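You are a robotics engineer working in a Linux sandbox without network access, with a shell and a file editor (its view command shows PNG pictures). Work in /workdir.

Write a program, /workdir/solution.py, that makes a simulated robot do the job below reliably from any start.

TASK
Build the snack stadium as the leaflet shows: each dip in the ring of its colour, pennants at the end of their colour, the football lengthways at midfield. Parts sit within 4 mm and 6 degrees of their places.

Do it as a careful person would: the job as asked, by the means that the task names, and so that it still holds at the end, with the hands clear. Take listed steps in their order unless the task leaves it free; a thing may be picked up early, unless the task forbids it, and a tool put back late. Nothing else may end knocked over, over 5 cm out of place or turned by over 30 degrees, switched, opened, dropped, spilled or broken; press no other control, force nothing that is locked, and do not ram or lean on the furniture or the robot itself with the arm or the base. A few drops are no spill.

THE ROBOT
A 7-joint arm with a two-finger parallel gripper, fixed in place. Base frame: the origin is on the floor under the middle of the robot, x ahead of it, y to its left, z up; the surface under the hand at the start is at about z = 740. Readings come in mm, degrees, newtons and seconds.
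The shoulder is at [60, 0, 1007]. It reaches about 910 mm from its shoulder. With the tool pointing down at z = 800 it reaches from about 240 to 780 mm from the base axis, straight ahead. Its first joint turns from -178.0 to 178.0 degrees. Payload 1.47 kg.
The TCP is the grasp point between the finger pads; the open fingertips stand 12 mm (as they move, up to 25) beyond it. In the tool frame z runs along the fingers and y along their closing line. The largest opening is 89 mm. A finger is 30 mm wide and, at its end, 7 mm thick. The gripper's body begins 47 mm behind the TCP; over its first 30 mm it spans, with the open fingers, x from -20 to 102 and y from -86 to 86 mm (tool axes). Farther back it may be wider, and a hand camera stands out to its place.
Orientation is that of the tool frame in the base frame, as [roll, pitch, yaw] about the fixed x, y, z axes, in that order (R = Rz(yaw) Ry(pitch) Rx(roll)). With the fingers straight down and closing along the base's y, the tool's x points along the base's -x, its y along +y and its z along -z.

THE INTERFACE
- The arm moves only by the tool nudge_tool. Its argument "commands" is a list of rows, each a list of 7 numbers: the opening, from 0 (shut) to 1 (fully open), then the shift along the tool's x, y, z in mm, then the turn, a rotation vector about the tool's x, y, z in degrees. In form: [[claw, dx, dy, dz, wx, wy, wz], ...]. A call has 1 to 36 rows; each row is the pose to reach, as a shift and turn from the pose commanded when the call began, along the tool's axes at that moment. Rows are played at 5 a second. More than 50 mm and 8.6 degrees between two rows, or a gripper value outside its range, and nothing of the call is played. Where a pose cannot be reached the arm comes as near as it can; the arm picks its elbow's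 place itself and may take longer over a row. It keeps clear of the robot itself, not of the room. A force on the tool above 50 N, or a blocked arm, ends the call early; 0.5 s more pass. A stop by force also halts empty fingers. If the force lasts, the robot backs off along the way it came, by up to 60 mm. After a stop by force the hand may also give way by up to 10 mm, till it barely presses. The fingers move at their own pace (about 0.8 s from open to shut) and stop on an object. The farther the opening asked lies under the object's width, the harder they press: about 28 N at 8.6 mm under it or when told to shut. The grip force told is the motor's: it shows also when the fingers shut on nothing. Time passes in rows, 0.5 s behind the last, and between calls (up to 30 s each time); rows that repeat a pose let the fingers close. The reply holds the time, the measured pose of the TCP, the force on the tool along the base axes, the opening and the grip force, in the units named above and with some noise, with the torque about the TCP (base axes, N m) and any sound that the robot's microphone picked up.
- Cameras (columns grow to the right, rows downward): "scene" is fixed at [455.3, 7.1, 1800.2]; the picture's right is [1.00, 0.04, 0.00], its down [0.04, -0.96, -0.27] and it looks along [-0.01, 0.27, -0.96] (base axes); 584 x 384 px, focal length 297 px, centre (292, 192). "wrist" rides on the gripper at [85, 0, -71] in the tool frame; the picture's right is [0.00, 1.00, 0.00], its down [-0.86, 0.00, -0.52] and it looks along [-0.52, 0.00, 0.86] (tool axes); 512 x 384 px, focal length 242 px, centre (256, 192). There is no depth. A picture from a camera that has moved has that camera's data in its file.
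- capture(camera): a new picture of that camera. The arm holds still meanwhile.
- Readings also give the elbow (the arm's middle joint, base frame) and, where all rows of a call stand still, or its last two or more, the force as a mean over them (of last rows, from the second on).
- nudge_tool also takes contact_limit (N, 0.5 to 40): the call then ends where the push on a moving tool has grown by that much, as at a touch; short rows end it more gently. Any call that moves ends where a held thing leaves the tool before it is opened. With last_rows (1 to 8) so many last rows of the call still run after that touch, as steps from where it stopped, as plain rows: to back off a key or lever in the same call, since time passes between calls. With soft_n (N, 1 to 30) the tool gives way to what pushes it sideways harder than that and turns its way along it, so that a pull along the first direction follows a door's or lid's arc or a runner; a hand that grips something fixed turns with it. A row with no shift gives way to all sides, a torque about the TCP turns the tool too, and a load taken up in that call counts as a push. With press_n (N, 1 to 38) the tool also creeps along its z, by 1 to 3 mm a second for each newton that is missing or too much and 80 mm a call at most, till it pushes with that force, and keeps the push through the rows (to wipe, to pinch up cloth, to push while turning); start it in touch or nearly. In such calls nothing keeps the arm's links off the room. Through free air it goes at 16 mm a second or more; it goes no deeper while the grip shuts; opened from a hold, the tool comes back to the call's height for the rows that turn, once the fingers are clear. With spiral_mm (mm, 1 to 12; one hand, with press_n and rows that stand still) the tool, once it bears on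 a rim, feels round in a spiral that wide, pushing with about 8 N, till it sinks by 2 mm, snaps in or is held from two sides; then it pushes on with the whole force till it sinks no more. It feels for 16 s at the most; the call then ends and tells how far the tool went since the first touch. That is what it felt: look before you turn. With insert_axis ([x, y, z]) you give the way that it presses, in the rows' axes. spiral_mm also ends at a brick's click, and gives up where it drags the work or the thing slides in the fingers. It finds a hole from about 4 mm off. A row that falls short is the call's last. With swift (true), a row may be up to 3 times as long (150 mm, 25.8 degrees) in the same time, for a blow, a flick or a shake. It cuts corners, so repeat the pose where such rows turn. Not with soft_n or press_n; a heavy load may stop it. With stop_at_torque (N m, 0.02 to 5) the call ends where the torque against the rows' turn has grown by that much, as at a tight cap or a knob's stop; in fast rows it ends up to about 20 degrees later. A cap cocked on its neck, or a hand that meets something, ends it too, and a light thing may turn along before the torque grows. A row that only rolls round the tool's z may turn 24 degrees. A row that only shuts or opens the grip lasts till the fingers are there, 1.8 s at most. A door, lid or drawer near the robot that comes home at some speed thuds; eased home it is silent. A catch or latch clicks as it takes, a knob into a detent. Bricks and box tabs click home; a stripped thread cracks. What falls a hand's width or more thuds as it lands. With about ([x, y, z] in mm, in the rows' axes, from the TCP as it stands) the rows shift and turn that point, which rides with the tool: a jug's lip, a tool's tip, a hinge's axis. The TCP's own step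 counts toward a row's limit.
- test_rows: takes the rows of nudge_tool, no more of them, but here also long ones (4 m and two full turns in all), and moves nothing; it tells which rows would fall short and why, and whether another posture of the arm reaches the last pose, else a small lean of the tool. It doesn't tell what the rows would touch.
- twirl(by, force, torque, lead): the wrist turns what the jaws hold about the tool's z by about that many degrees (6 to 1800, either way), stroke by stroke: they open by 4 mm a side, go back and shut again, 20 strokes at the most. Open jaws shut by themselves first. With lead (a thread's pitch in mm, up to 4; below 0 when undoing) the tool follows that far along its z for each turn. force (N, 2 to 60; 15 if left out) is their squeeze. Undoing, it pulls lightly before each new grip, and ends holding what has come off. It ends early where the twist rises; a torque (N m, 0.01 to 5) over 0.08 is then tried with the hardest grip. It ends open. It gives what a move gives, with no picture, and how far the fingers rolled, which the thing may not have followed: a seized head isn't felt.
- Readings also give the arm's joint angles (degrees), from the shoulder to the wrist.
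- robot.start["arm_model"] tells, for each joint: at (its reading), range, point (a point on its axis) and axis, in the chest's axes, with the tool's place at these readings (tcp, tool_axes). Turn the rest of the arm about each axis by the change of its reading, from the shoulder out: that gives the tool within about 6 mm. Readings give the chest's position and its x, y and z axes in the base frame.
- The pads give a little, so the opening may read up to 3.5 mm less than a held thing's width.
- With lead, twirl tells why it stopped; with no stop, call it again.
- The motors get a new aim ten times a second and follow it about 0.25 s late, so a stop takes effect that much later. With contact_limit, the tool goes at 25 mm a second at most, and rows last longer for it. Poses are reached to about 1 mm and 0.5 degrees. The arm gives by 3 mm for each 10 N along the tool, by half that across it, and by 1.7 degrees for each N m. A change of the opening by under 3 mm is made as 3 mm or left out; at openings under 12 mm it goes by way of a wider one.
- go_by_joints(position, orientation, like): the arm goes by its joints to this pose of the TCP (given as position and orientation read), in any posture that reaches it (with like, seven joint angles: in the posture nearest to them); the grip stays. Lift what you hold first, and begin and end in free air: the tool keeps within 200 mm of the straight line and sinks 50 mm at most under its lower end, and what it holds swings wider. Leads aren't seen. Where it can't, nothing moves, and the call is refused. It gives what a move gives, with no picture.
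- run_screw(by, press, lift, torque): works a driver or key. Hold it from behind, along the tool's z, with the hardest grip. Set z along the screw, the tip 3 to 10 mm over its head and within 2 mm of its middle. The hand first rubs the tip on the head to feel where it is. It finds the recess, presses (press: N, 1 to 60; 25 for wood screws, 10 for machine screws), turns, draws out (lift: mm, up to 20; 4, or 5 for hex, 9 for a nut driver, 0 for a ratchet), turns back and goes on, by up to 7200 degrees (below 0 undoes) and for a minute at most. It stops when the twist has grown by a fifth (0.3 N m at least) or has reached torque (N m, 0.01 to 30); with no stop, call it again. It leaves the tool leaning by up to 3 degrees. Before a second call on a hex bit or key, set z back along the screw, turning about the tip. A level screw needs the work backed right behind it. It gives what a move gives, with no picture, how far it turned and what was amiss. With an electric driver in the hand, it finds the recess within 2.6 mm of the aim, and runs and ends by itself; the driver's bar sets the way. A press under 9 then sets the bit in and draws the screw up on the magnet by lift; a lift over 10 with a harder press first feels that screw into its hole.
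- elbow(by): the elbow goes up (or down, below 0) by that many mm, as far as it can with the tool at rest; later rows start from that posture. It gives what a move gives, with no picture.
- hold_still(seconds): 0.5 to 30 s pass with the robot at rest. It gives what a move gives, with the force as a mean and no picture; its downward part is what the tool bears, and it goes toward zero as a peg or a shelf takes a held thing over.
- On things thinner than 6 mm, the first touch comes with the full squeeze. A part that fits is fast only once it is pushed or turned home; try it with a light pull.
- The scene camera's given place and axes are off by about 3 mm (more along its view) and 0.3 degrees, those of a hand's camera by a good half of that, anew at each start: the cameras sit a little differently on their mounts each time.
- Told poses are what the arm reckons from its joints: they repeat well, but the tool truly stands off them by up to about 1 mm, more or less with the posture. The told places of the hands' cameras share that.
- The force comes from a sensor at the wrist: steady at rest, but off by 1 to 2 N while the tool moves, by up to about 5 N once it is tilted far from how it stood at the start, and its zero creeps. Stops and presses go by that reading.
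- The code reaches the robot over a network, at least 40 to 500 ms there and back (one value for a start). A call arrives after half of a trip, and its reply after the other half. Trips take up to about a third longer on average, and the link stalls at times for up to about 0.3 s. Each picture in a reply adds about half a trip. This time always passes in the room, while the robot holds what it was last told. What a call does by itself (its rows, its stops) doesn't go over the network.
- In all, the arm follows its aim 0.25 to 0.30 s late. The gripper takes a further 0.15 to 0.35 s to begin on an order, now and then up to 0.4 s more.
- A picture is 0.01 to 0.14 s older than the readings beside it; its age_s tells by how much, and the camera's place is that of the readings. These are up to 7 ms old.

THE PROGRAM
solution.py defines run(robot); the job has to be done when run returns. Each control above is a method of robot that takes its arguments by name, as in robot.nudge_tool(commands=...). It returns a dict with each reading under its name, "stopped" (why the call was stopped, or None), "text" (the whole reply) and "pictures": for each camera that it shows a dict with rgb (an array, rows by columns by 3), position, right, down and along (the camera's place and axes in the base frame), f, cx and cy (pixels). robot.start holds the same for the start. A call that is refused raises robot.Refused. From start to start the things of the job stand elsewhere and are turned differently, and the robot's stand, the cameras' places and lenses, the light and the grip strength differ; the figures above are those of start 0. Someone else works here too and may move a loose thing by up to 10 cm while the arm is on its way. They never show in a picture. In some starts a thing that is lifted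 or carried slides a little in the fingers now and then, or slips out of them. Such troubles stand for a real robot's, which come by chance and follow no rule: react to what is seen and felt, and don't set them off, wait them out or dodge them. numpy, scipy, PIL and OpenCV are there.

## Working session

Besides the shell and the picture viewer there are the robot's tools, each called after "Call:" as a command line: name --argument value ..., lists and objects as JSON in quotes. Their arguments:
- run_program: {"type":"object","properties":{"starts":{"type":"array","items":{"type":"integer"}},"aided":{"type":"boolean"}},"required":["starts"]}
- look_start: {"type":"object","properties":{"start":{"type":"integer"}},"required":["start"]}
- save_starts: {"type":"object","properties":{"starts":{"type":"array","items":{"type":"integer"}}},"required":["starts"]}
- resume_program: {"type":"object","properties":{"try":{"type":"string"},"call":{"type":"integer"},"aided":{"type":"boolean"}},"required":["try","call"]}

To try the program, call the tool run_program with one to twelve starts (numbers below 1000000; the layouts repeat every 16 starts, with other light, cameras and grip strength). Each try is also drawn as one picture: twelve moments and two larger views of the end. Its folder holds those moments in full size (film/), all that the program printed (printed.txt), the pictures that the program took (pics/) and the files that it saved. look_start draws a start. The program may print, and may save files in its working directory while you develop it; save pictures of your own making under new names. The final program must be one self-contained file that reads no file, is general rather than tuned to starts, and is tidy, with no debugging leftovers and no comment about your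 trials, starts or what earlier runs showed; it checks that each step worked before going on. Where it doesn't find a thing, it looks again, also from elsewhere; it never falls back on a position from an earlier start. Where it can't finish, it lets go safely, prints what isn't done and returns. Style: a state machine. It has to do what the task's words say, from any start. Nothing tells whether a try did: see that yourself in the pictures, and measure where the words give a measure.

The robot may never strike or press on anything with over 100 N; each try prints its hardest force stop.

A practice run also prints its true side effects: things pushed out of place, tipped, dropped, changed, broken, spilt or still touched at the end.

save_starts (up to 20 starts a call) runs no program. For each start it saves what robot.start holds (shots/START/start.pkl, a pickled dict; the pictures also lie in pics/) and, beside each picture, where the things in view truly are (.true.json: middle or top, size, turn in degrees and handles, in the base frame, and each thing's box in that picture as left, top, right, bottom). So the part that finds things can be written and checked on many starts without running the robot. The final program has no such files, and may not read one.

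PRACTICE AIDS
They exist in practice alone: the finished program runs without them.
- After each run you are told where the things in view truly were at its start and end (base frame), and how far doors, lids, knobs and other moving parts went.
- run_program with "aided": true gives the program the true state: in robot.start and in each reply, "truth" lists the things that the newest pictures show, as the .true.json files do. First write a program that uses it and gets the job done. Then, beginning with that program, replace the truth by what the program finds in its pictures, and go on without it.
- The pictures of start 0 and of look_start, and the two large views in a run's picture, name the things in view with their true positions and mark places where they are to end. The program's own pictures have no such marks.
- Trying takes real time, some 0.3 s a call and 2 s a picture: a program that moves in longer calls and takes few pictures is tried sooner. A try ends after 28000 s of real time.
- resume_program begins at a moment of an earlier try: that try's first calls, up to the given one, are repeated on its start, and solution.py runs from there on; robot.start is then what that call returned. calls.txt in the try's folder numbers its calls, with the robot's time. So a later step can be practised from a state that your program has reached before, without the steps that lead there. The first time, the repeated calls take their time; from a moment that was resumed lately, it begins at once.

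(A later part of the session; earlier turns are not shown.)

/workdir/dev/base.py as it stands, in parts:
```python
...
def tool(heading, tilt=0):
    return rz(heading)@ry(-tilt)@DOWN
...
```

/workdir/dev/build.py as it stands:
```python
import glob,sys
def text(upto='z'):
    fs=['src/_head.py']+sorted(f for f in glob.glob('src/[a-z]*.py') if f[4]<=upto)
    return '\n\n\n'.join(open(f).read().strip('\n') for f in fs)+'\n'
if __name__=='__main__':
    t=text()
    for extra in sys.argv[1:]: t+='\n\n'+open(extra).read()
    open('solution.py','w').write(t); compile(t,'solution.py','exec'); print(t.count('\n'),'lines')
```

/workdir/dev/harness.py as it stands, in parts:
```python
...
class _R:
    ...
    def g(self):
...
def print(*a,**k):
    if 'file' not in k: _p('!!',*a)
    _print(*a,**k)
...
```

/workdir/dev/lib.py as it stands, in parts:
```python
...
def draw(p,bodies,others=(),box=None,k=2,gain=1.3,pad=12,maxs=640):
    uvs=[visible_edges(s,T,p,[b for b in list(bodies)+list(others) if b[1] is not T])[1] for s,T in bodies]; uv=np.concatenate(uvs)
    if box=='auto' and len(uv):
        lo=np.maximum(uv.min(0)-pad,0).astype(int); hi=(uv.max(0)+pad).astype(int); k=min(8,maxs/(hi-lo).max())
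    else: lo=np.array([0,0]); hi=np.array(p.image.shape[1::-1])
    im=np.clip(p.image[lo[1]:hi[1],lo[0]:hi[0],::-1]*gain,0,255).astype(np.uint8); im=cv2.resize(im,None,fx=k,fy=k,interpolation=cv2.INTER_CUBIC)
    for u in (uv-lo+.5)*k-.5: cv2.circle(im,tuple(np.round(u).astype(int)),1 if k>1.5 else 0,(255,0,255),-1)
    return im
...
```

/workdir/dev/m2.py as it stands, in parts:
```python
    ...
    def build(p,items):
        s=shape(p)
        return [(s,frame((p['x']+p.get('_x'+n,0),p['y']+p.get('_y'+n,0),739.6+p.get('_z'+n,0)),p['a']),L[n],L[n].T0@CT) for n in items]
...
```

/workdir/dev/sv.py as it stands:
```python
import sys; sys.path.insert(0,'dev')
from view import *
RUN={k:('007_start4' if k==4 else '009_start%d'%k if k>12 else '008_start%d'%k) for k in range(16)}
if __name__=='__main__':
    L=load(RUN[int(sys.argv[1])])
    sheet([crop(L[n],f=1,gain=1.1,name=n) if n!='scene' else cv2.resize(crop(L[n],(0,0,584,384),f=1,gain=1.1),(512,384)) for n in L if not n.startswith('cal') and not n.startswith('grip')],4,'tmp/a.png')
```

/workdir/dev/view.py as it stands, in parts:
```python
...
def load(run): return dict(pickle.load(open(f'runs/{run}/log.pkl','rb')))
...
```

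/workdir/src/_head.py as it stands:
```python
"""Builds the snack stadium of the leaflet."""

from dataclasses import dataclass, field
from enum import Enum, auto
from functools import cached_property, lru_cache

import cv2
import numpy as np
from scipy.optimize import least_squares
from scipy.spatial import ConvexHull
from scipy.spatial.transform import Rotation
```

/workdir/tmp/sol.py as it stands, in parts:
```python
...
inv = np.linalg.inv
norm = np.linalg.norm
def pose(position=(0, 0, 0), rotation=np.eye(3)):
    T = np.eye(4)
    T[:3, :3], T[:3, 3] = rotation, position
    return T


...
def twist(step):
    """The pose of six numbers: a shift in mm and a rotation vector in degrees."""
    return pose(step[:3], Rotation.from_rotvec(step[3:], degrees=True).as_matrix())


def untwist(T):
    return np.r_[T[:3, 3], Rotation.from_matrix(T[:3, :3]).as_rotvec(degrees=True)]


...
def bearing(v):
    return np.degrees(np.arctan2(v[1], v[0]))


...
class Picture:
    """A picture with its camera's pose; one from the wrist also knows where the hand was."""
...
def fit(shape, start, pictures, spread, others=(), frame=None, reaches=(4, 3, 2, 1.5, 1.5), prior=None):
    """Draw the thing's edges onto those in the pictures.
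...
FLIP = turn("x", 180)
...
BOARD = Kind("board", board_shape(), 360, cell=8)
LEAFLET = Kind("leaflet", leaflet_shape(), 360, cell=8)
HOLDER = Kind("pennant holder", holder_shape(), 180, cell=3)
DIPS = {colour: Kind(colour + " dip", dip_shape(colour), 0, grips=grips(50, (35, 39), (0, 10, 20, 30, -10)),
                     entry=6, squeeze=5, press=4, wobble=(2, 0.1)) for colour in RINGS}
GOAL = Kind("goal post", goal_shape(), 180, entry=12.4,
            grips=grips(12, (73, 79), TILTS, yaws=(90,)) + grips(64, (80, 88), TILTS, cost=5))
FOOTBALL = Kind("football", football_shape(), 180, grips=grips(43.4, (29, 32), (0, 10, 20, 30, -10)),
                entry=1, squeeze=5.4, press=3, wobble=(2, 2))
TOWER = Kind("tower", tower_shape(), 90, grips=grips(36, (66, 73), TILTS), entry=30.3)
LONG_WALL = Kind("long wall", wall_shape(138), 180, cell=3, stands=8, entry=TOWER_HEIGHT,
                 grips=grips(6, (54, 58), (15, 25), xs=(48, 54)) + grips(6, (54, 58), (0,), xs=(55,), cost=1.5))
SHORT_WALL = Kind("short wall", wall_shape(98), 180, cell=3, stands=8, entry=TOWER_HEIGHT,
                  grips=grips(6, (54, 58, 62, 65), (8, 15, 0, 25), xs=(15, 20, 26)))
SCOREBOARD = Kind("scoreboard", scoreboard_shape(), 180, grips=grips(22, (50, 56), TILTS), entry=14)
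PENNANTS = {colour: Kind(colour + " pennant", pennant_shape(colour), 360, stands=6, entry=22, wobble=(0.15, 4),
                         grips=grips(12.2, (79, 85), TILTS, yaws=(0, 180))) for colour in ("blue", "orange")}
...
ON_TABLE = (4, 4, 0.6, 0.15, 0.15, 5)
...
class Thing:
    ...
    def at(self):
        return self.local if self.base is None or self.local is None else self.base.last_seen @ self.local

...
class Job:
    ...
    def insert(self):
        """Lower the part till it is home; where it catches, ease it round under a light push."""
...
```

View /workdir/runs/011_start0/film.png

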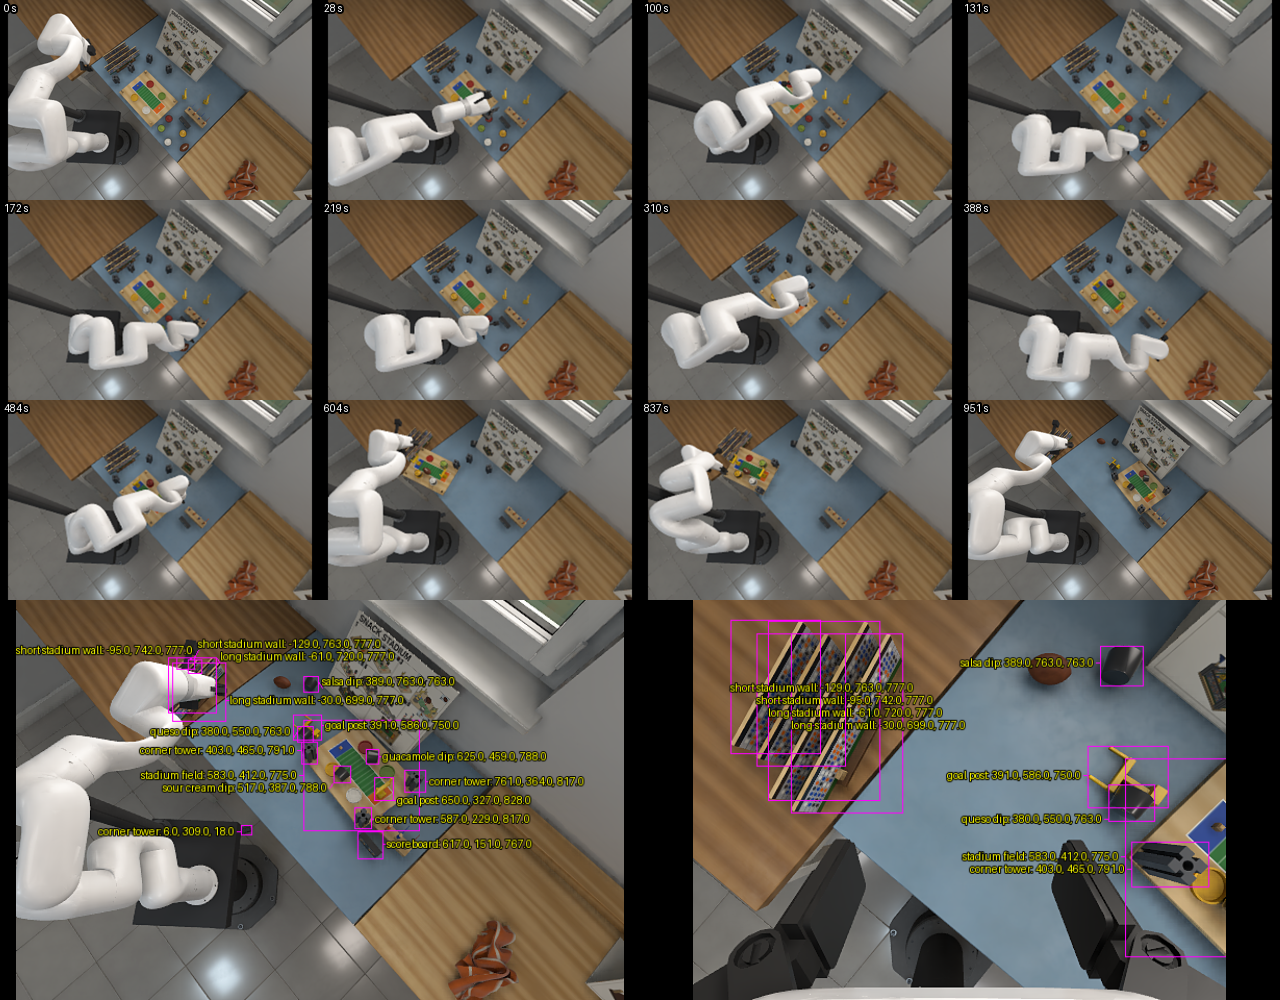

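```bash
cd /workdir && cat > dev/dl.sh <<'E'
#!/bin/bash
# usage: dl.sh run from_t to_t
sed -e 's/mean force: \[[^]]*\]\( | \)\?//' -e "s/joints allow a turn about the tool's z of: \[[^]]*\]\( | \)\?//" runs/$1/debug.txt | awk -v a=$2 -v b=$3 '$1>=a && $1<=b' | grep -Ev '^ *[0-9.]+ +c[0-9]+ [0-9]+ z[0-9.]+ F.* g[0-9]+ *$' | cut -c1-230
E
chmod +x dev/dl.sh; dev/dl.sh 011_start0 285 640 | grep -v ' pic '
```

```text
 286.1 VERIFY call 121
 286.1      fit board s0.94 p0.76 n304 [-0.19  0.18  0.11 -0.06  0.03  0.01]
 286.1      fit red dip s0.67 p0.77 n144 [ 0.47  0.18 -0.07  0.    0.   -0.  ]
 286.1    placed red dip [ 0.47  0.18 -0.07  0.    0.   -0.  ] OK
 286.1 CHOOSE call 122
 286.1    the goal post at (113, 0) on the board cost 0.3 grip 0.0 pick 0.2 place 0.1 open 32/32 at [ 0.  0. 73.] pick [ 31. 651. 813.  59.   0.   0.] place [ 32. 455. 825.  13.   0.  -0.] cpu 1.3
 286.1 APPROACH call 123
 292.2      fit goal post s0.79 p0.88 n213 [-0.98 -1.24 -0.19 -0.04 -0.03  0.26]
 295.2      fit goal post s0.87 p0.84 n210 [ 0.1  -0.4   0.04 -0.01 -0.03  0.1 ]
 301.0      fit goal post s0.75 p0.63 n197 [-0.16 -0.26 -0.23  0.01  0.03 -0.14]
 301.0 GRASP call 131
 305.5 CARRY call 133
 309.9 ALIGN call 134
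 309.9      held s0.69 n150 [-0.88  0.15  0.29  0.04  0.1   0.21]
 309.9      fit board s0.92 p0.77 n433 [ 0.52 -0.46  0.05  0.07 -0.01 -0.1 ]
 316.3      held s0.75 n150 [-1.03  0.17  0.12  0.07 -0.28  0.12]
 316.3      fit board s0.98 p0.77 n206 [ 0.12 -0.25 -0.13 -0.03 -0.04  0.02]
 316.3 INSERT call 138
 318.6    c139 6 [ 0.22 -0.47 14.76 -0.18 -0.01 -0.13] F[-0.   -0.14  0.  ] M[ 0.01 -0.01  0.01] w11.5 g28 
 320.1    c140 5 [ 0.3   0.59 11.46 -0.18  0.09 -0.13] F[0.21 0.07 0.7 ] M[0.01 0.01 0.01] w11.5 g27 stopped in row 4: TOUCH
 321.4    c141 3 [-0.28 -0.26 11.06 -0.18 -0.01 -0.13] F[-0.07 -0.07  0.  ] M[ 0.01 -0.01  0.  ] w11.5 g28 
 324.8    c142 13 [ 0.3  -1.62  8.97 -0.08 -0.41  0.27] F[ 0.49 -1.77  0.9 ] M[-0.16 -0.07  0.  ] w11.5 g28 
 326.1    c143 3 [ 0.1  -1.68 -0.73 -0.28 -0.31  0.27] F[ 0.62 -4.03  3.41] M[-0.32  0.04 -0.01] w11.5 g27 
 327.5    c144 3 [ 0.1  -1.68 -0.83 -0.28 -0.31  0.27] F[ 0.55 -3.96  3.61] M[-0.31  0.04 -0.02] w11.5 g27 
 327.5 RELEASE call 144
 333.0 VERIFY call 146
 333.0      fit board s0.94 p0.77 n380 [-0.03  0.46  0.23  0.01  0.04  0.02]
 333.0      fit goal post s0.79 p0.76 n213 [-0.01  0.28 -0.07 -0.06 -0.02  0.18]
 333.0    placed goal post [-0.01  0.28 -0.07 -0.06 -0.02  0.18] OK
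 333.0 CHOOSE call 147
 333.0    the goal post at (-113, 0) on the board cost 3.9 grip 1.8 pick 2.0 place 0.1 open 32/32 at [-0.   -5.63 71.6 ] pick [ 23. 765. 811.  49.  -0. -28.] place [ 61. 456. 824. -16.   0. -28.] cpu 0.3
 333.0 APPROACH call 148
 338.0      fit goal post s0.72 p0.57 n205 [ 0.92 -1.47  0.17  0.04  0.01  1.75]
 341.1      fit goal post s0.85 p0.63 n180 [ 0.14  0.15 -0.05 -0.   -0.01 -0.03]
 346.9      fit goal post s0.79 p0.25 n155 [ 0.13  0.31 -0.11 -0.03  0.01 -0.09]
 346.9 GRASP call 156
 351.5 CARRY call 158
 357.9 ALIGN call 159
 357.9      held s0.51 n88 [-0.54  0.21  0.37  0.02 -0.15  0.05]
 357.9      fit board s0.96 p0.87 n453 [-0.48 -0.43  0.22  0.05  0.1   0.05]
 364.3      held s0.70 n86 [-0.71  0.24  0.21  0.01 -0.49  0.06]
 364.3      fit board s0.98 p0.79 n260 [ 0.19 -0.77  0.44 -0.07 -0.03  0.02]
 364.3 INSERT call 163
 366.6    c164 6 [ 0.36 -0.73 14.66 -0.27 -0.04  0.07] F[-0.   -0.28  0.2 ] M[-0.   -0.01  0.01] w12.2 g28 
 368.2    c165 5 [ 0.35 -0.47  7.77 -0.17 -0.12  0.02] F[ 0.07 -0.21  0.2 ] M[-0.01  0.01  0.01] w12.2 g28 stopped in row 4: TOUCH
 369.5    c166 3 [-0.43 -0.24  7.56 -0.27 -0.12  0.02] F[ 0.07 -0.78  0.6 ] M[-0.    0.    0.01] w12.2 g28 
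 372.9    c167 13 [-0.54 -0.33  5.17 -0.17  0.14 -0.04] F[ 0.9  -2.62  0.9 ] M[-0.19 -0.08 -0.  ] w12.2 g27 
 374.3    c168 2 [-0.65  0.19 -1.51  0.03  0.23  0.01] F[ 0.28 -1.13  1.  ] M[-0.04 -0.04 -0.01] w12.2 g28 stopped in row 2: TOUCH
 375.6    c169 3 [-0.65  0.19 -1.51  0.03  0.23  0.01] F[ 0.28 -1.13  0.7 ] M[-0.06 -0.06 -0.02] w12.2 g28 
 375.6 RELEASE call 169
 381.1 VERIFY call 171
 381.1      fit board s0.97 p0.89 n437 [-0.05  0.8  -0.45  0.11 -0.03 -0.1 ]
 381.1      fit goal post s0.81 p0.39 n179 [-0.24  0.98  0.15 -0.11 -0.08  0.36]
 381.1    placed goal post [-0.24  0.98  0.15 -0.11 -0.08  0.36] OK
 381.1 CHOOSE call 172
 381.1    the football at (0, 0) on the board cost 3.2 grip 0.7 pick 1.1 place 1.4 open 63/63 at [ 0.  0. 32.] pick [ -1. 557. 772.  37.  -0.  -0.] place [ 47. 444. 784.  88.  -0.  -0.] cpu 0.3
 381.1 APPROACH call 173
 388.4      fit football s1.00 p0.82 n58 [ 0.1  -0.55  0.05  0.   -0.   -0.42]
 394.1      fit football s1.00 p0.57 n52 [-0.3   0.04  0.16 -0.    0.   -0.02]
 398.6      fit football s1.00 p0.40 n50 [ 0.04  0.22  0.07 -0.    0.   -0.04]
 398.6 GRASP call 181
 402.9 CARRY call 183
 409.7 ALIGN call 184
 409.7      held s0.78 n49 [-1.99  0.03 -0.12 -0.71 -0.06  0.06]
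 409.7      fit board s1.00 p0.78 n233 [-0.    0.28  0.02 -0.01 -0.05  0.04]
 416.8      held s0.77 n49 [-1.89  0.03 -0.11 -0.78  0.01  0.03]
 416.8      fit board s0.96 p0.75 n165 [ 0.95 -0.7   0.13  0.01  0.05 -0.01]
 416.8 INSERT call 188
 419.1    c189 6 [ 0.17  0.25  3.96  0.02  0.24 -0.15] F[ 0.14  0.   -0.7 ] M[0.   0.03 0.  ] w43.2 g13 
 420.5    c190 2 [ 0.18 -0.06 -0.15  0.32 -0.16 -0.25] F[0.14 0.42 0.4 ] M[-0.04  0.04  0.01] w43.2 g13 stopped in row 2: TOUCH
 421.8    c191 3 [ 0.25  0.01 -0.25  0.32 -0.16 -0.25] F[-0.07  0.07  0.  ] M[-0.01  0.04  0.  ] w43.2 g12 
 421.8 RELEASE call 191
 426.3 VERIFY call 193
 426.3      fit board s0.99 p0.74 n277 [-0.58  0.35  0.22  0.04 -0.07 -0.03]
 426.3      fit football s0.96 p0.77 n54 [-0.37 -0.03  0.1   0.   -0.01 -0.06]
 426.3    placed football [-0.37 -0.03  0.1   0.   -0.01 -0.06] OK
 426.3 CHOOSE call 194
 426.3    the tower at (150, 110) on the board cost 0.8 grip 0.7 pick 0.1 place 0.1 open 56/56 at [ 0.  0. 73.] pick [ 72. 559. 813. -14.  -0.   0.] place [ 31. 570. 826.  14.  -0.  -0.] cpu 3.3
 426.3 APPROACH call 195
 435.6      fit tower s0.86 p0.90 n321 [-3.66 -0.06 -0.4   0.03  0.06 -1.  ]
 440.0      fit tower s0.84 p0.76 n317 [-0.2  -0.14 -0.08 -0.05  0.01  0.1 ]
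 444.4      fit tower s0.79 p0.67 n309 [-0.57  0.19 -0.23  0.   -0.03  0.29]
 444.4 GRASP call 203
 449.1 CARRY call 205
 454.7 ALIGN call 206
 454.7      held s0.74 n288 [-1.22  0.21 -0.    0.04 -0.5  -0.03]
 454.7      fit board s0.98 p0.73 n290 [ 0.64  2.21 -0.12 -0.01 -0.06 -0.04]
 460.5      held s0.77 n296 [-1.25  0.31  0.02  0.1  -0.48 -0.04]
 460.5      fit board s0.97 p0.69 n220 [-0.19 -0.12 -0.23 -0.03 -0.03  0.04]
 460.5 INSERT call 210
 462.9    c211 6 [ 0.89  0.19 33.11  0.05 -0.06  0.21] F[-0.07 -0.07 -0.5 ] M[-0.   -0.01 -0.  ] w35.8 g28 
 464.4    c212 9 [ 1.45  0.19 29.51  0.05 -0.06  0.21] F[-0.35 -0.07  0.6 ] M[0.01 0.03 0.  ] w35.8 g28 stopped in row 4: TOUCH
 465.8    c213 3 [-0.25  0.2  29.71  0.05 -0.06  0.21] F[-0.14  0.14  0.3 ] M[-0.01  0.01  0.  ] w35.8 g28 
 469.1    c214 13 [-2.3   0.07 27.93  0.05  0.44 -0.29] F[-3.04  0.37  1.  ] M[0.01 0.18 0.01] w35.8 g28 
 470.5    c215 8 [-2.04  0.22 27.02  0.05  0.34 -0.29] F[-0.   0.  -0.4] M[-0.02  0.01  0.  ] w35.8 g28 stopped in row 3: TOUCH
 471.8    c216 3 [-1.56 -0.13 27.42 -0.05  0.24 -0.29] F[-0.21 -0.07 -0.4 ] M[ 0.01 -0.04 -0.  ] w35.8 g28 
 475.2    c217 13 [-0.48 -0.21 27.52 -0.05  0.34 -0.09] F[-4.45  0.23  4.5 ] M[0.07 0.4  0.02] w35.8 g28 
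 476.9    c218 7 [-0.19  0.01 15.41 -0.05 -0.06  0.11] F[-2.97  0.58  1.1 ] M[0.08 0.16 0.08] w35.8 g28 stopped in row 5: TOUCH
 478.2    c219 3 [-0.12 -0.06 15.41 -0.05 -0.06  0.11] F[-3.18  0.65  1.  ] M[0.06 0.13 0.09] w35.8 g28 
 481.6    c220 13 [ 0.78  0.13 14.71  0.05 -0.16  0.31] F[-3.67  1.14  5.1 ] M[0.09 0.08 0.17] w35.8 g28 
 482.9    c221 4 [ 0.7   0.06 14.21  0.05 -0.26  0.31] F[-0.35 -0.07  0.1 ] M[-0.01 -0.09  0.01] w35.8 g28 stopped in row 3: TOUCH
 484.2    c222 3 [ 0.7   0.05 14.21  0.15 -0.26  0.21] F[-2.82  0.72  1.2 ] M[ 0.06 -0.07  0.22] w35.8 g28 
 486.8    c223 9 [ 0.36 -1.31 44.92 -0.85 -0.26 -0.3 ] F[-1.84  1.71 -8.8 ] M[-0.31 -0.23  0.07] w35.8 g28 
 486.8 ALIGN call 223
 486.8      held s0.61 n296 [-1.04  0.28 -0.04  0.06 -1.48  0.04]
 486.8      fit board s0.32 p0.30 n229 [ 2.78 -0.31  0.76 -0.1   0.08 -0.83]
 486.8 PUT_BACK call 224
 492.6      held s0.18 n309 [-1.04  0.28 -0.04  0.06 -1.48  0.04]
 494.4    c227 25 z939.5 F[-0.8, -2.3, -9.1] M[-0.2, -0.5, 0.72] w39.7 g28 stopped in row 4: TOUCH
 496.3    c228 4 z940.0 F[-0.2, 0.0, 0.1] M[-0.01, -0.05, 0.0] w56.0 g0 heard: thud, thud
 498.9 CHOOSE call 229
 498.9    the tower at (-150, 110) on the board cost 0.8 grip 0.7 pick 0.0 place 0.1 open 56/56 at [ 0.  0. 73.] pick [ 72. 557. 940. -12.  -1.  -0.] place [ 62. 578. 824. -16.  -0.  -0.] cpu 2.2
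 498.9 APPROACH call 230
 503.3      fit board s0.06 p0.01 n443 [ 0.52  0.53  0.49 -0.06  0.05  0.22]
 503.3      fit long wall s0.15 p0.27 n309 [-0.18 -0.43 -0.03 -0.01 -0.    0.35]
 503.3      fit long wall s0.19 p-0.17 n324 [ 0.09  0.48  0.25 -0.04 -0.01  0.33]
 503.3      fit short wall s0.10 p0.15 n246 [-0.94 -0.29  0.02 -0.   -0.   -0.31]
 503.3      fit tower s0.34 p0.17 n196 [-0.75 -1.21  0.03 -0.01 -0.01  0.22]
 503.3      fit tower s0.27 p0.01 n340 [  -0.11    1.01 -126.76    1.06   -0.      3.01]
 503.3 CHOOSE call 232
 503.3 SEARCH call 232
 518.9      fit board s0.68 p0.34 n706 [  2.16 -12.39   1.46  -0.2    0.42   7.22]
 518.9      fit board s0.12 p0.15 n951 [ 2.18 -1.24 -0.02  0.01 -0.1   0.04]
 518.9      fit long wall s0.28 p0.77 n672 [ 0.87 -1.87 -0.   -0.02  0.   -0.1 ]
 518.9      fit long wall s0.24 p0.55 n712 [-0.19 -1.95 -0.01 -0.02 -0.01 -0.09]
 518.9      fit long wall s0.26 p0.62 n663 [-0.67 -1.37 -0.02 -0.02 -0.01 -0.08]
 518.9      fit long wall s0.33 p0.42 n796 [ 1.1   0.06  0.16  0.    0.02 -0.39]
 518.9      fit long wall s0.30 p0.38 n868 [-3.91  0.14  0.11  0.    0.01 -0.42]
 518.9      fit long wall s0.40 p0.69 n583 [ 0.13 -0.62 -0.02  0.26 -0.   -0.02]
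 518.9      fit long wall s0.28 p0.46 n866 [ 0.02 -0.66 -0.02  0.28  0.   -0.07]
 518.9      fit long wall s0.30 p0.60 n804 [ 0.32 -0.58 -0.02  0.26  0.   -0.02]
 518.9      fit short wall s0.27 p0.78 n635 [-0.97 -1.01  0.01 -0.03 -0.02  0.18]
 518.9      fit short wall s0.28 p0.55 n604 [-0.78 -0.49  0.04 -0.    0.    1.81]
 518.9      fit short wall s0.20 p0.36 n400 [ 0.93  0.37 -0.02  0.    0.    1.5 ]
 518.9      fit short wall s0.19 p0.27 n494 [-2.27  0.86  0.04  0.    0.    1.29]
 518.9      fit short wall s0.37 p0.50 n446 [ 0.11 -0.36 -0.02  0.    0.    0.31]
 518.9      fit tower s0.69 p0.85 n690 [-0.69 -1.15  0.36  0.04  0.07 -0.83]
 518.9      fit tower s0.13 p0.63 n1077 [ 0.6   1.97 -0.   -0.    0.   -1.47]
 518.9      fit tower s0.45 p0.51 n759 [-0.02  0.27  0.09  0.    0.06 -0.51]
 518.9      fit tower s0.16 p0.54 n1096 [ 0.76 -1.51 -0.01  0.01  0.   -3.09]
 518.9      fit tower s0.23 p0.62 n964 [ 0.28 -0.16 -0.    0.01  0.    6.17]
 518.9      fit tower s0.36 p0.52 n565 [-0.27 -0.79 -0.11  0.02  0.02  0.74]
 518.9      fit tower s0.08 p0.43 n1124 [ 0.88  0.25 -0.04 -0.   -0.    0.11]
 536.6      fit board s0.83 p0.62 n1391 [ 2.27 -1.93  4.67  0.54  1.21  1.65]
 536.6      fit board s0.22 p0.12 n1621 [ 0.73 -0.42 -0.02  0.21 -0.48  1.68]
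 536.6      fit board s0.30 p0.04 n1620 [ 0.66 -4.17  2.69  0.1   0.96 -0.64]
 536.6      fit board s0.40 p0.08 n1046 [-0.57  5.05  1.   -0.3  -0.53 -0.9 ]
 536.6      fit long wall s0.89 p0.81 n666 [ 1.2   2.29 -0.12  0.45 -0.04  1.  ]
 536.6      fit long wall s0.85 p0.74 n526 [-1.08 -0.51  1.41 -0.35 -0.04  1.02]
 536.6      fit long wall s0.31 p0.66 n718 [-1.56 -0.17 -0.13 -0.02  0.01  0.37]
 536.6      fit long wall s0.43 p0.47 n803 [ 1.87  2.32  0.17 -0.01 -0.01 -0.19]
 536.6      fit long wall s0.34 p0.64 n540 [ 4.41  0.97  0.3  -0.01 -0.02 -0.17]
 536.6      fit long wall s0.34 p0.33 n517 [ 0.7  -0.81 -0.04  0.   -0.    0.42]
 536.6      fit short wall s0.91 p0.45 n297 [ 0.1   1.68  0.33  0.05 -0.    1.25]
 536.6      fit short wall s0.93 p0.35 n285 [-0.23  0.7   0.27  0.06 -0.    1.16]
 536.6      fit short wall s0.34 p0.60 n592 [ 0.94  1.35 -0.07 -0.01 -0.    0.33]
 536.6      fit short wall s0.41 p0.56 n566 [ 2.4   1.14 -0.09 -0.01  0.    0.27]
 536.6    lost [] cpu 6.8
 536.6 CHOOSE call 246
 536.6    the tower at (150, -110) on the board cost 1.4 grip 1.3 pick 0.0 place 0.0 open 56/56 at [-2.08 -0.   72.82] pick [ 64. 679. 813.   9.   0. -10.] place [ 72. 369. 825.  -8.  -0. -10.] cpu 1.6
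 536.6 APPROACH call 247
 546.7      fit tower s0.18 p0.28 n187 [-1.8  -0.78  0.03 -0.   -0.    0.33]
 546.7      fit tower s0.84 p0.75 n301 [-2.19 -0.06 -0.37  0.02  0.03 -6.15]
 546.7 CHOOSE call 249
 546.7 SEARCH call 249
 561.4      fit tower s0.18 p0.67 n781 [ 0.08 -0.19  0.01 -0.01  0.    2.08]
 561.4    lost ['tower'] cpu 0.5
 561.4 SURVEY call 256
 603.6    lost ['short wall', 'tower'] cpu 13.6
 603.6 CHOOSE call 279
 603.6 SEARCH call 279
 630.4      fit tower s0.14 p0.54 n407 [-0.82 -1.63  0.02 -0.   -0.    2.36]
 630.4      fit tower s0.24 p0.43 n485 [-1.95 -0.02  0.02  0.01 -0.01  0.97]
 630.4      fit tower s0.36 p0.55 n404 [-1.06  1.25  0.02 -0.   -0.   -2.11]
 630.4    lost ['short wall', 'tower'] cpu 1.4
 630.4 SURVEY call 286
```

```bash
cd /workdir && cat >> dev/lib.py <<'E'
def log(run): return pickle.load(open(f'runs/{run}/log.pkl','rb'))
KINDS={k.name:k for k in [BOARD,LEAFLET,HOLDER,GOAL,FOOTBALL,TOWER,LONG_WALL,SHORT_WALL,SCOREBOARD,*DIPS.values(),*PENNANTS.values()]}
def lpic(e,mount=None):
    shot=dict(e['shot'],rgb=cv2.imdecode(e['shot']['rgb'],1))
    if shot['rgb'].shape[1]!=512: return Picture(shot)
    return Picture(shot,e['mount'] if mount is None else mount,Picture(shot).camera@inv(e['told']),e['opening'])
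def lbodies(e): return [(KINDS[n].shape,T) for n,T,_ in e['things'] if T is not None]
E
cat > tmp/a1.py <<'E'
import sys; sys.path.insert(0,'dev')
from lib import *
L=log('011_start0')
for i,e in enumerate(L):
    if e['state']=='align' and 454<e['t']<462: print(i,e['n'],e['t'])
i=[i for i,e in enumerate(L) if e['n']==210][0]
e=L[i]; p=lpic(e); B=e['things'][0][1]
H=p.tool@e['held']
fh=fit(TOWER.shape,H,[p],(1.5,.2,1,.15,1,.3),frame=p.tool)
others=[b for k,b in enumerate(lbodies(e)) if k and k!=e['cur']]
fb=fit(BOARD.shape,B,[p],ON_TABLE,others+[(TOWER.shape,fh.at)])
im=draw(p,[(BOARD.shape,fb.at),(TOWER.shape,fh.at)],others,k=3,gain=1.5)
cv2.imwrite('tmp/o.png',im)
print(untwist(fb.at),untwist(fh.at),untwist(p.tool)); print([t for t in e['truth'] if 'field' in t['name'] or 'tower' in t['name']])
E
python tmp/a1.py
```

```text
61 207 454.7
62 210 460.5
[364.97 324.51 739.33   0.07  -0.09 -44.76] [550.91 297.86 793.79   0.19  -0.34  45.41] [ 551.27  298.58  866.83 -165.82  -69.3    -1.29]
[{'name': 'stadium field', 'centre': [363.0, 323.0, 761.0], 'size': [340.0, 260.0, 42.0], 'yaw': -45.0, 'tilt': 0, 'foot_top_z': [740.0, 782.0]}, {'name': 'corner tower', 'centre': [128.0, 437.0, 778.0], 'size': [36.0, 36.0, 75.0], 'yaw': -80.0, 'tilt': 0, 'foot_top_z': [740.0, 815.0]}, {'name': 'corner tower', 'centre': [550.0, 298.0, 833.0], 'size': [36.0, 36.0, 75.0], 'yaw': -45.0, 'tilt': 1, 'foot_top_z': [795.0, 870.0]}, {'name': 'corner tower', 'centre': [502.0, 532.0, 778.0], 'size': [36.0, 36.0, 75.0], 'yaw': 21.0, 'tilt': 0, 'foot_top_z': [740.0, 815.0]}, {'name': 'corner tower', 'centre': [356.0, 610.0, 778.0], 'size': [36.0, 36.0, 75.0], 'yaw': -23.0, 'tilt': 0, 'foot_top_z': [740.0, 815.0]}]
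```

View /workdir/tmp/o.png

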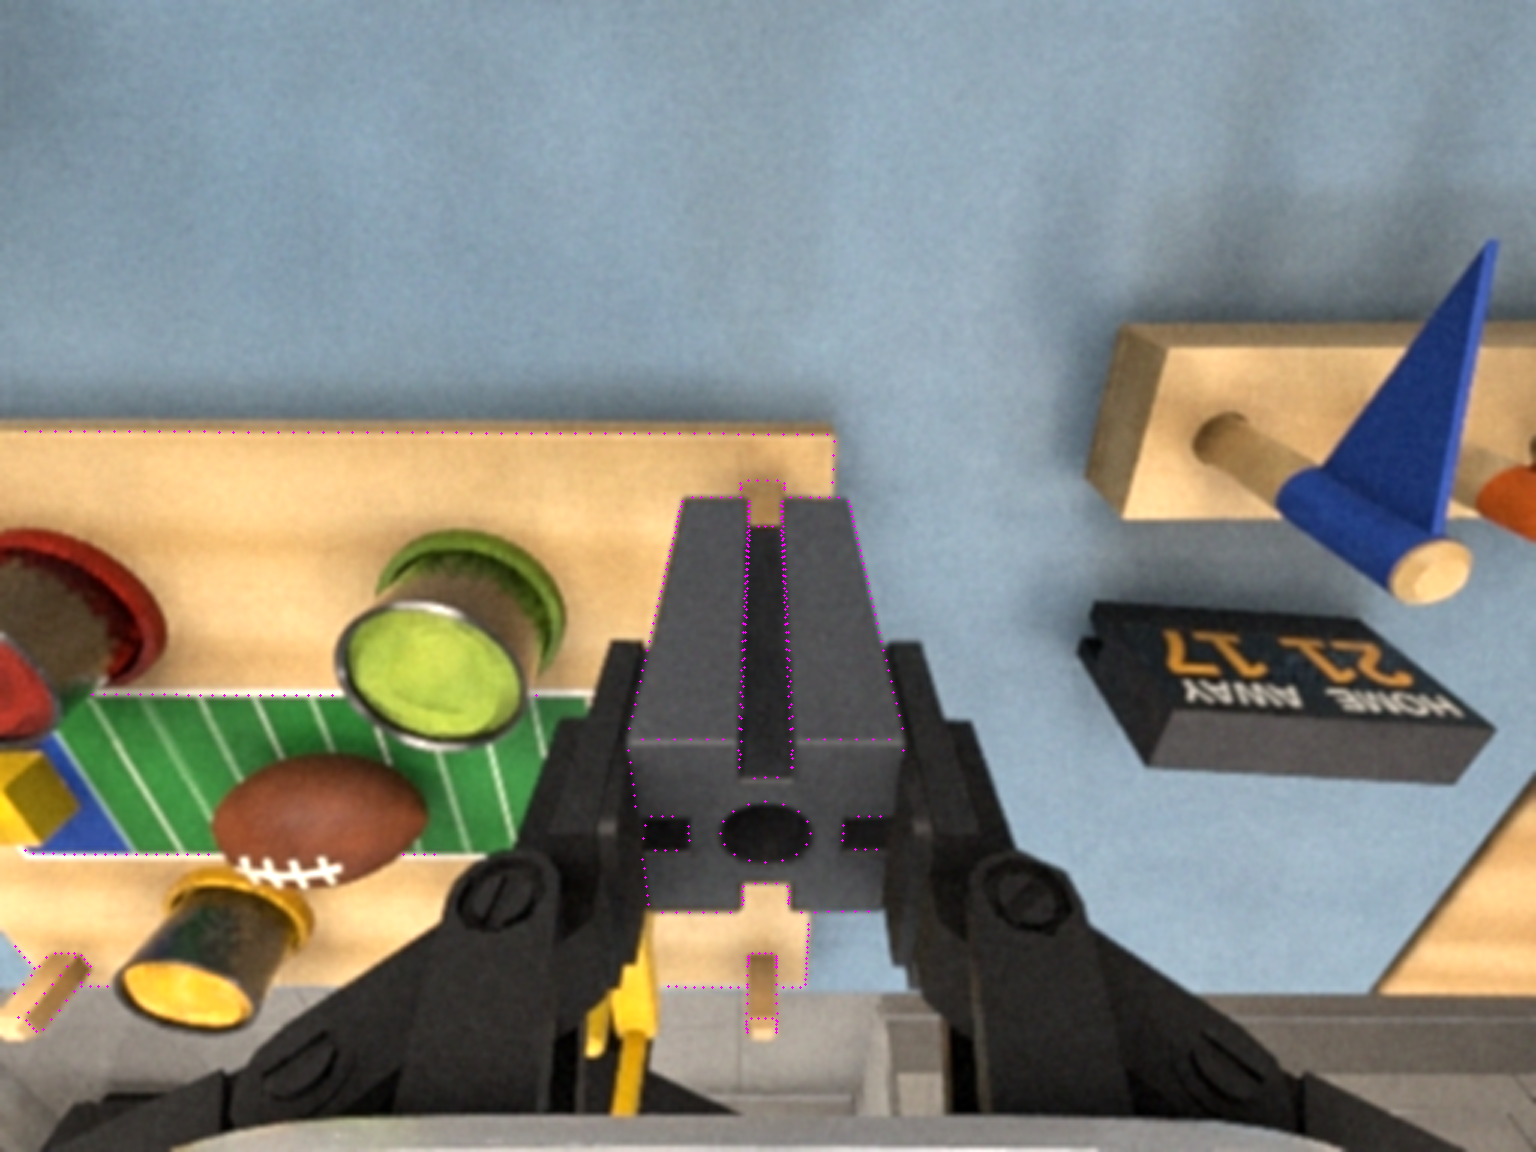

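```bash
cd /workdir && cat > tmp/a2.py <<'E'
import sys; sys.path.insert(0,'dev')
from lib import *
L=log('011_start0'); CAL=pickle.load(open('tmp/cal.pkl','rb')); print(untwist(CAL[0][0]),untwist(CAL[0][1]), untwist(L[20]['mount']))
M=L[20]['mount']
for i,e in enumerate(L[:64]):
    if e['state'] not in('align','calibrate','verify'): continue
    p=lpic(e,M); B=e['things'][0][1]
    others=[b for k,b in enumerate(lbodies(e)) if k and (k!=e['cur'] or e['held'] is None)]
    if e['held'] is not None: others.append((KINDS[e['things'][e['cur']][0]].shape,p.tool@e['held']))
    fb=fit(BOARD.shape,B,[p],(5,5,5,2,2,2),others,reaches=(5,3,2,1.5,1.5,1.5))
    t=[t for t in e['truth'] if 'field' in t['name']]
    u=untwist(fb.at); 
    s=''
    if e['held'] is not None:
        k=KINDS[e['things'][e['cur']][0]]; fh=fit(k.shape,p.tool@e['held'],[p],(5,5,5,2,2,2),frame=p.tool,reaches=(4,3,2,1.5,1.5,1.5))
        tt=min(e['truth'],key=lambda t:norm(np.array(t['centre'][:2])-fh.at[:2,3]))
        s='%s %s %s %s'%(k.name,fh.at[:3,3],tt['centre'][:2],tt['foot_top_z'][0])
    print(i,e['state'][:3],u,t[0]['centre'][:2] if t else None,p.tool[:3,3].round(),round(bearing(p.tool[:3,0])),s)
E
python tmp/a2.py
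```

```text
[ 0.3   0.94  0.26 -0.01  0.06 -0.11] [364.23 323.01 739.73   0.26  -0.09 -44.75] [ 0.24  0.98  0.19 -0.01  0.05 -0.11]
11 cal [364.22 323.33 739.97   0.23  -0.07 -44.78] [363.0, 322.0] [368. 308. 915.] -84 
12 cal [364.43 323.08 739.82   0.33  -0.08 -44.76] [363.0, 322.0] [321. 324. 884.] 2 
13 cal [364.17 323.37 739.68   0.28  -0.11 -44.74] [363.0, 322.0] [366. 342. 915.] 92 
14 cal [364.38 323.08 739.83   0.26  -0.11 -44.76] [363.0, 322.0] [411. 322. 885.] 177 
15 cal [364.32 323.15 739.6    0.24  -0.1  -44.77] [363.0, 322.0] [354. 313. 886.] 47 
19 ali [364.84 323.01 739.9    0.25  -0.04 -44.81] [363.0, 322.0] [359. 228. 906.] 30 white dip [358.42 226.8  865.73] [357.0, 226.0] 867.0
20 ali [364.46 323.05 740.25   0.31  -0.17 -44.77] [363.0, 322.0] [358. 228. 808.] 30 white dip [358.27 228.02 771.35] [356.0, 226.0] 769.0
21 ver [364.53 323.03 740.04   0.31  -0.11 -44.79] [363.0, 322.0] [357. 228. 836.] 30 
25 ali [364.36 322.89 739.73   0.22  -0.16 -44.77] [363.0, 322.0] [270. 316. 905.] 60 yellow dip [270.09 316.8  865.45] [269.0, 314.0] 866.0
26 ali [364.14 322.41 740.08   0.33  -0.08 -44.81] [363.0, 322.0] [268. 315. 809.] 60 yellow dip [268.25 315.29 769.4 ] [267.0, 313.0] 770.0
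27 ver [364.41 322.74 739.9    0.29  -0.15 -44.77] [363.0, 322.0] [268. 314. 836.] 60 
31 ali [364.24 323.93 739.64   0.14  -0.21 -44.74] [363.0, 322.0] [462. 333. 903.] 45 green dip [461.62 334.   867.07] [460.0, 332.0] 868.0
32 ali [364.18 324.26 739.75   0.42  -0.25 -44.75] [363.0, 322.0] [462. 334. 804.] 45 green dip [462.19 334.37 769.98] [460.0, 333.0] 768.0
33 ver [364.25 323.45 739.58   0.08  -0.06 -44.77] [363.0, 322.0] [462. 333. 838.] 45 
37 ali [364.33 323.5  739.67   0.29   0.1  -44.81] [363.0, 322.0] [374. 421. 906.] 60 red dip [374.42 421.35 868.13] [373.0, 419.0] 867.0
38 ali [364.19 323.1  739.5    0.31  -0.06 -44.81] [363.0, 322.0] [373. 420. 808.] 60 red dip [374.12 420.68 770.4 ] [372.0, 419.0] 769.0
39 ver [364.18 323.4  739.55   0.32  -0.02 -44.79] [363.0, 322.0] [372. 420. 838.] 60 
43 ali [364.59 323.54 739.5    0.31  -0.06 -44.83] [363.0, 322.0] [446. 245. 940.] 45 goal post [445.8  245.31 867.17] [445.0, 244.0] 868.0
44 ali [364.47 323.3  739.41   0.16  -0.12 -44.77] [363.0, 322.0] [446. 245. 849.] 46 goal post [445.5  244.61 776.22] [445.0, 244.0] 777.0
45 ver [364.79 323.66 739.72   0.23  -0.07 -44.77] [363.0, 322.0] [444. 245. 910.] 46 
49 ali [364.18 323.49 740.12   0.42   0.15 -44.69] [363.0, 322.0] [282. 401. 939.] 45 goal post [285.4  403.36 866.6 ] [283.0, 403.0] 868.0
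50 ali [363.76 322.87 740.17   0.28   0.1  -44.69] [363.0, 322.0] [281. 401. 849.] 45 goal post [284.63 404.   777.25] [283.0, 403.0] 777.0
51 ver [364.25 323.44 739.9    0.43  -0.11 -44.8 ] [363.0, 323.0] [280. 400. 915.] 45 
55 ali [364.37 323.68 739.84   0.35  -0.15 -44.8 ] [363.0, 323.0] [366. 324. 904.] 135 football [365.39 324.91 871.96] [363.0, 323.0] 740.0
56 ali [364.81 322.35 739.97   0.29  -0.01 -44.83] [363.0, 323.0] [362. 326. 798.] 135 football [363.71 324.72 765.84] [363.0, 323.0] 740.0
57 ver [364.38 323.27 740.19   0.28  -0.15 -44.81] [363.0, 323.0] [363. 324. 841.] 135 
61 ali [365.3  324.51 739.82   0.21  -0.15 -44.79] [363.0, 323.0] [548. 297. 941.] 45 tower [547.35 296.39 867.71] [547.0, 296.0] 869.0
62 ali [364.84 324.38 739.03  -0.02  -0.04 -44.78] [363.0, 323.0] [551. 299. 867.] 45 tower [550.81 297.93 793.77] [550.0, 298.0] 795.0
63 ali [367.15 322.39 741.02  -0.28  -0.18 -45.53] [367.0, 323.0] [551. 299. 869.] 45 tower [549.78 294.97 796.53] [550.0, 297.0] 797.0
```

```bash
cd /workdir && cat > dev/xbase.py <<'E'
np.set_printoptions(precision=2, suppress=True, linewidth=200)
class X:
    def __init__(s,robot,frame=None):
        s.r=robot; s.read(robot.start); s.aim=s.at; s.T0=s.at; s.claw=0; s.F=pose(s.at[:3,3],(s.at@FLIP)[:3,:3]) if frame is None else frame
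    def read(s,a):
        s.a=a; s.at=pose(a['position'],Rotation.from_euler('xyz',a['orientation'],degrees=True).as_matrix())
    def P(s,*v):
        v=np.r_[v,np.zeros(6-len(v))]; return s.F@twist(v)@FLIP
    def go(s,poses,tag='',**kw):
        rows=[[s.claw/89,*map(float,untwist(inv(s.aim)@T))] for T in poses]
        t0=s.a['time']; s.read(s.r.nudge_tool(commands=rows,**kw)); a=s.a
        s.aim=s.at if a['stopped'] or 'press_n' in kw or 'soft_n' in kw else poses[-1]
        extra=[l for l in a['text'].split('\n') if l.split(':')[0] not in('time','position','orientation','ft_force','ft_torque','opening','grasp_force','joint angles','elbow','chest position','chest axes','mean force',"joints allow a turn about the tool's z of")]
        R=s.F[:3,:3].T
        print(tag,'%.1fs'%(a['time']-t0),untwist(inv(s.F)@s.at@FLIP),'F',R@a.get('mean force',a['ft_force']),'M',R@a['ft_torque'],'w',a['opening'],' | '.join(extra).replace('the force on the tool changed by as much as was asked; the commanded pose now lies on the row\'s line, as far along as the tool got','TOUCH')[:300])
    def truth(s,*names):
        a=s.r.capture(camera='wrist')
        for t in a.get('truth',[]):
            if any(n in t['name'] for n in names) and norm(np.array(t['centre'][:2])-s.at[:2,3])<200: print('   ',t['name'],t['centre'],t['yaw'],t['tilt'])
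E
cat > tmp/x1.py <<'E'
def run(robot):
    x=X(robot)
    x.go([x.P(-1.3,0,-5),x.P(-1.3,0,-9)]+[x.P(-1.3,0,-9)]*3,'pre')
    for k in range(5):
        x.go([x.aim]*8,'press',press_n=6,soft_n=1.5)
    x.go([x.aim]*3,'rest')
    x.truth('tower','field')
E
cat > dev/mk.sh <<'E'
#!/bin/bash
python dev/build.py dev/xbase.py $1
E
chmod +x dev/mk.sh; dev/mk.sh tmp/x1.py; grep -n "^210\|^ *210" runs/011_start0/calls.txt | cut -c1-200; sed -n 208,212p runs/011_start0/calls.txt | cut -c1-150
```

```text
1426 lines
210:210 460.7 s capture
208 459.0 s nudge_tool
209 460.5 s nudge_tool
210 460.7 s capture
211 462.9 s nudge_tool
212 464.4 s nudge_tool
```

Call:
resume_program --try "011_start0" --call 210 --aided true

```text
start 0: the program ran to its end; ended at 476 s after 8 calls; force stops 0; side effects: st tower1 is still touched; picture: runs/012_start0/film.png
truly, at the start (base frame, mm): stadium field middle [363.0, 322.0, 761.0], turned -45.0 degrees; corner tower middle [128.0, 437.0, 778.0], turned -80.0 degrees; corner tower middle [226.0, 529.0, 778.0], turned -32.0 degrees; corner tower middle [502.0, 532.0, 778.0], turned 21.0 degrees; corner tower middle [356.0, 610.0, 778.0], turned -23.0 degrees; long stadium wall middle [174.0, 572.0, 777.0], turned 41.0 degrees; long stadium wall middle [148.0, 602.0, 777.0], turned 41.0 degrees; short stadium wall middle [121.0, 632.0, 777.0], turned 41.0 degrees; short stadium wall middle [95.0, 662.0, 777.0], turned 41.0 degrees; salsa dip middle [512.0, 170.0, 758.0], turned -45.0 degrees; guacamole dip middle [463.0, 105.0, 758.0], turned -74.0 degrees; queso dip middle [604.0, 77.0, 758.0], turned -42.0 degrees; sour cream dip middle [508.0, 19.0, 758.0], turned -41.0 degrees; goal post middle [765.0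, 302.0, 792.0], turned -16.0 degrees; goal post middle [617.0, 332.0, 792.0], turned -180.0 degrees; scoreboard middle [617.0, 151.0, 767.0], turned 131.0 degrees
truly, at the end (base frame, mm): stadium field middle [363.0, 323.0, 761.0], turned -45.0 degrees; corner tower middle [128.0, 437.0, 778.0], turned -80.0 degrees; corner tower middle [550.0, 298.0, 820.0], turned -45.0 degrees; corner tower middle [502.0, 532.0, 778.0], turned 21.0 degrees; corner tower middle [356.0, 610.0, 778.0], turned -23.0 degrees; long stadium wall middle [174.0, 572.0, 777.0], turned 41.0 degrees; long stadium wall middle [148.0, 602.0, 777.0], turned 41.0 degrees; short stadium wall middle [121.0, 632.0, 777.0], turned 41.0 degrees; short stadium wall middle [95.0, 662.0, 777.0], turned 41.0 degrees; salsa dip middle [371.0, 420.0, 770.0], turned 45.0 degrees; guacamole dip middle [460.0, 331.0, 770.0], turned -43.0 degrees; queso dip middle [267.0, 313.0, 770.0], turned -26.0 degrees; sour cream dip middle [355.0, 227.0, 770.0], turned -10.0 degrees; goal post middle [283.0, 402.0, 804.0], turned -44.0 degrees; goal post middle [444.0, 243.0, 804.0], turned 136.0 degrees; scoreboard middle [617.0, 151.0, 767.0], turned 131.0 degrees
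pre 1.9s [-0.65  0.73 -8.99  0.    0.    0.  ] F [-0.13 -0.06 -0.34] M [ 0.01 -0.03  0.01] w 35.8 
press 2.3s [ -0.13   0.31 -12.8    0.2   -0.1    0.  ] F [-0.59  0.4   3.93] M [-0.01 -0.03  0.01] w 35.8 
press 2.4s [  0.43   0.3  -12.9    0.1    0.4   -0.5 ] F [-0.01  0.08  5.47] M [-0.03 -0.01  0.01] w 35.8 
press 2.3s [  0.43   0.3  -12.9    0.1    0.4   -0.5 ] F [0.52 0.23 5.36] M [-0.02 -0.01 -0.01] w 35.8 
press 2.4s [  0.5    0.23 -12.91   0.1    0.5   -0.5 ] F [0.17 0.25 5.65] M [-0.01  0.02  0.  ] w 35.8 
press 2.3s [  0.5    0.23 -12.91   0.1    0.5   -0.5 ] F [-0.07  0.22  5.71] M [-0.01  0.01  0.  ] w 35.8 
rest 1.4s [  0.5    0.23 -12.91   0.1    0.5   -0.5 ] F [-0.07  0.21  5.69] M [-0.01 -0.01  0.  ] w 35.8 
    stadium field [363.0, 323.0, 761.0] -45.0 0
    corner tower [550.0, 298.0, 820.0] -45.0 0
```

```bash
cd /workdir && cat > tmp/x1.py <<'E'
def run(robot):
    x=X(robot)
    x.go([x.P(-2.5,0,-5),x.P(-2.5,0,-9)]+[x.P(-2.5,0,-9)]*3,'pre')
    for k in range(3):
        x.go([x.aim]*15,'press',press_n=6,soft_n=1.5)
    x.go([x.aim]*3,'rest')
    x.truth('tower','field')
E
dev/mk.sh tmp/x1.py
```

```text
1426 lines
```

Call:
resume_program --try "011_start0" --call 210

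```text
start 0: the program ran to its end; ended at 476 s after 6 calls; force stops 0; side effects: st tower1 is still touched; picture: runs/013_start0/film.png
truly, at the start (base frame, mm): stadium field middle [363.0, 322.0, 761.0], turned -45.0 degrees; corner tower middle [128.0, 437.0, 778.0], turned -80.0 degrees; corner tower middle [226.0, 529.0, 778.0], turned -32.0 degrees; corner tower middle [502.0, 532.0, 778.0], turned 21.0 degrees; corner tower middle [356.0, 610.0, 778.0], turned -23.0 degrees; long stadium wall middle [174.0, 572.0, 777.0], turned 41.0 degrees; long stadium wall middle [148.0, 602.0, 777.0], turned 41.0 degrees; short stadium wall middle [121.0, 632.0, 777.0], turned 41.0 degrees; short stadium wall middle [95.0, 662.0, 777.0], turned 41.0 degrees; salsa dip middle [512.0, 170.0, 758.0], turned -45.0 degrees; guacamole dip middle [463.0, 105.0, 758.0], turned -74.0 degrees; queso dip middle [604.0, 77.0, 758.0], turned -42.0 degrees; sour cream dip middle [508.0, 19.0, 758.0], turned -41.0 degrees; goal post middle [765.0, 302.0, 792.0], turned -16.0 degrees; goal post middle [617.0, 332.0, 792.0], turned -180.0 degrees; scoreboard middle [617.0, 151.0, 767.0], turned 131.0 degrees
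truly, at the end (base frame, mm): stadium field middle [363.0, 323.0, 761.0], turned -45.0 degrees; corner tower middle [128.0, 437.0, 778.0], turned -80.0 degrees; corner tower middle [548.0, 296.0, 790.0], turned -45.0 degrees; corner tower middle [502.0, 532.0, 778.0], turned 21.0 degrees; corner tower middle [356.0, 610.0, 778.0], turned -23.0 degrees; long stadium wall middle [174.0, 572.0, 777.0], turned 41.0 degrees; long stadium wall middle [148.0, 602.0, 777.0], turned 41.0 degrees; short stadium wall middle [121.0, 632.0, 777.0], turned 41.0 degrees; short stadium wall middle [95.0, 662.0, 777.0], turned 41.0 degrees; salsa dip middle [371.0, 420.0, 770.0], turned 46.0 degrees; guacamole dip middle [460.0, 332.0, 770.0], turned -43.0 degrees; queso dip middle [267.0, 313.0, 770.0], turned -26.0 degrees; sour cream dip middle [356.0, 227.0, 770.0], turned -10.0 degrees; goal post middle [283.0, 402.0, 804.0], turned -44.0 degrees; goal post middle [444.0, 244.0, 804.0], turned 136.0 degrees; scoreboard middle [617.0, 151.0, 767.0], turned 131.0 degrees
pre 1.9s [-2.56  1.09 -8.47  0.    0.    0.  ] F [-0.12 -0.06 -0.38] M [-0.02  0.02  0.  ] w 35.8 
press 3.7s [ -3.18   1.01 -41.37  -0.     0.4   -0.1 ] F [-1.08 -0.03  0.24] M [-0.01  0.01  0.  ] w 35.8 
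press 3.8s [ -2.99   1.22 -43.07  -0.1    0.5    0.  ] F [-1.08  0.4   5.03] M [ 0.06 -0.11 -0.  ] w 35.8 
press 3.7s [ -2.92   1.15 -43.07  -0.1    0.5    0.  ] F [-0.91  0.42  5.59] M [ 0.04 -0.09 -0.  ] w 35.8 
rest 1.4s [ -2.92   1.15 -43.07  -0.1    0.6    0.  ] F [-0.92  0.39  5.53] M [ 0.06 -0.12  0.01] w 35.8
```

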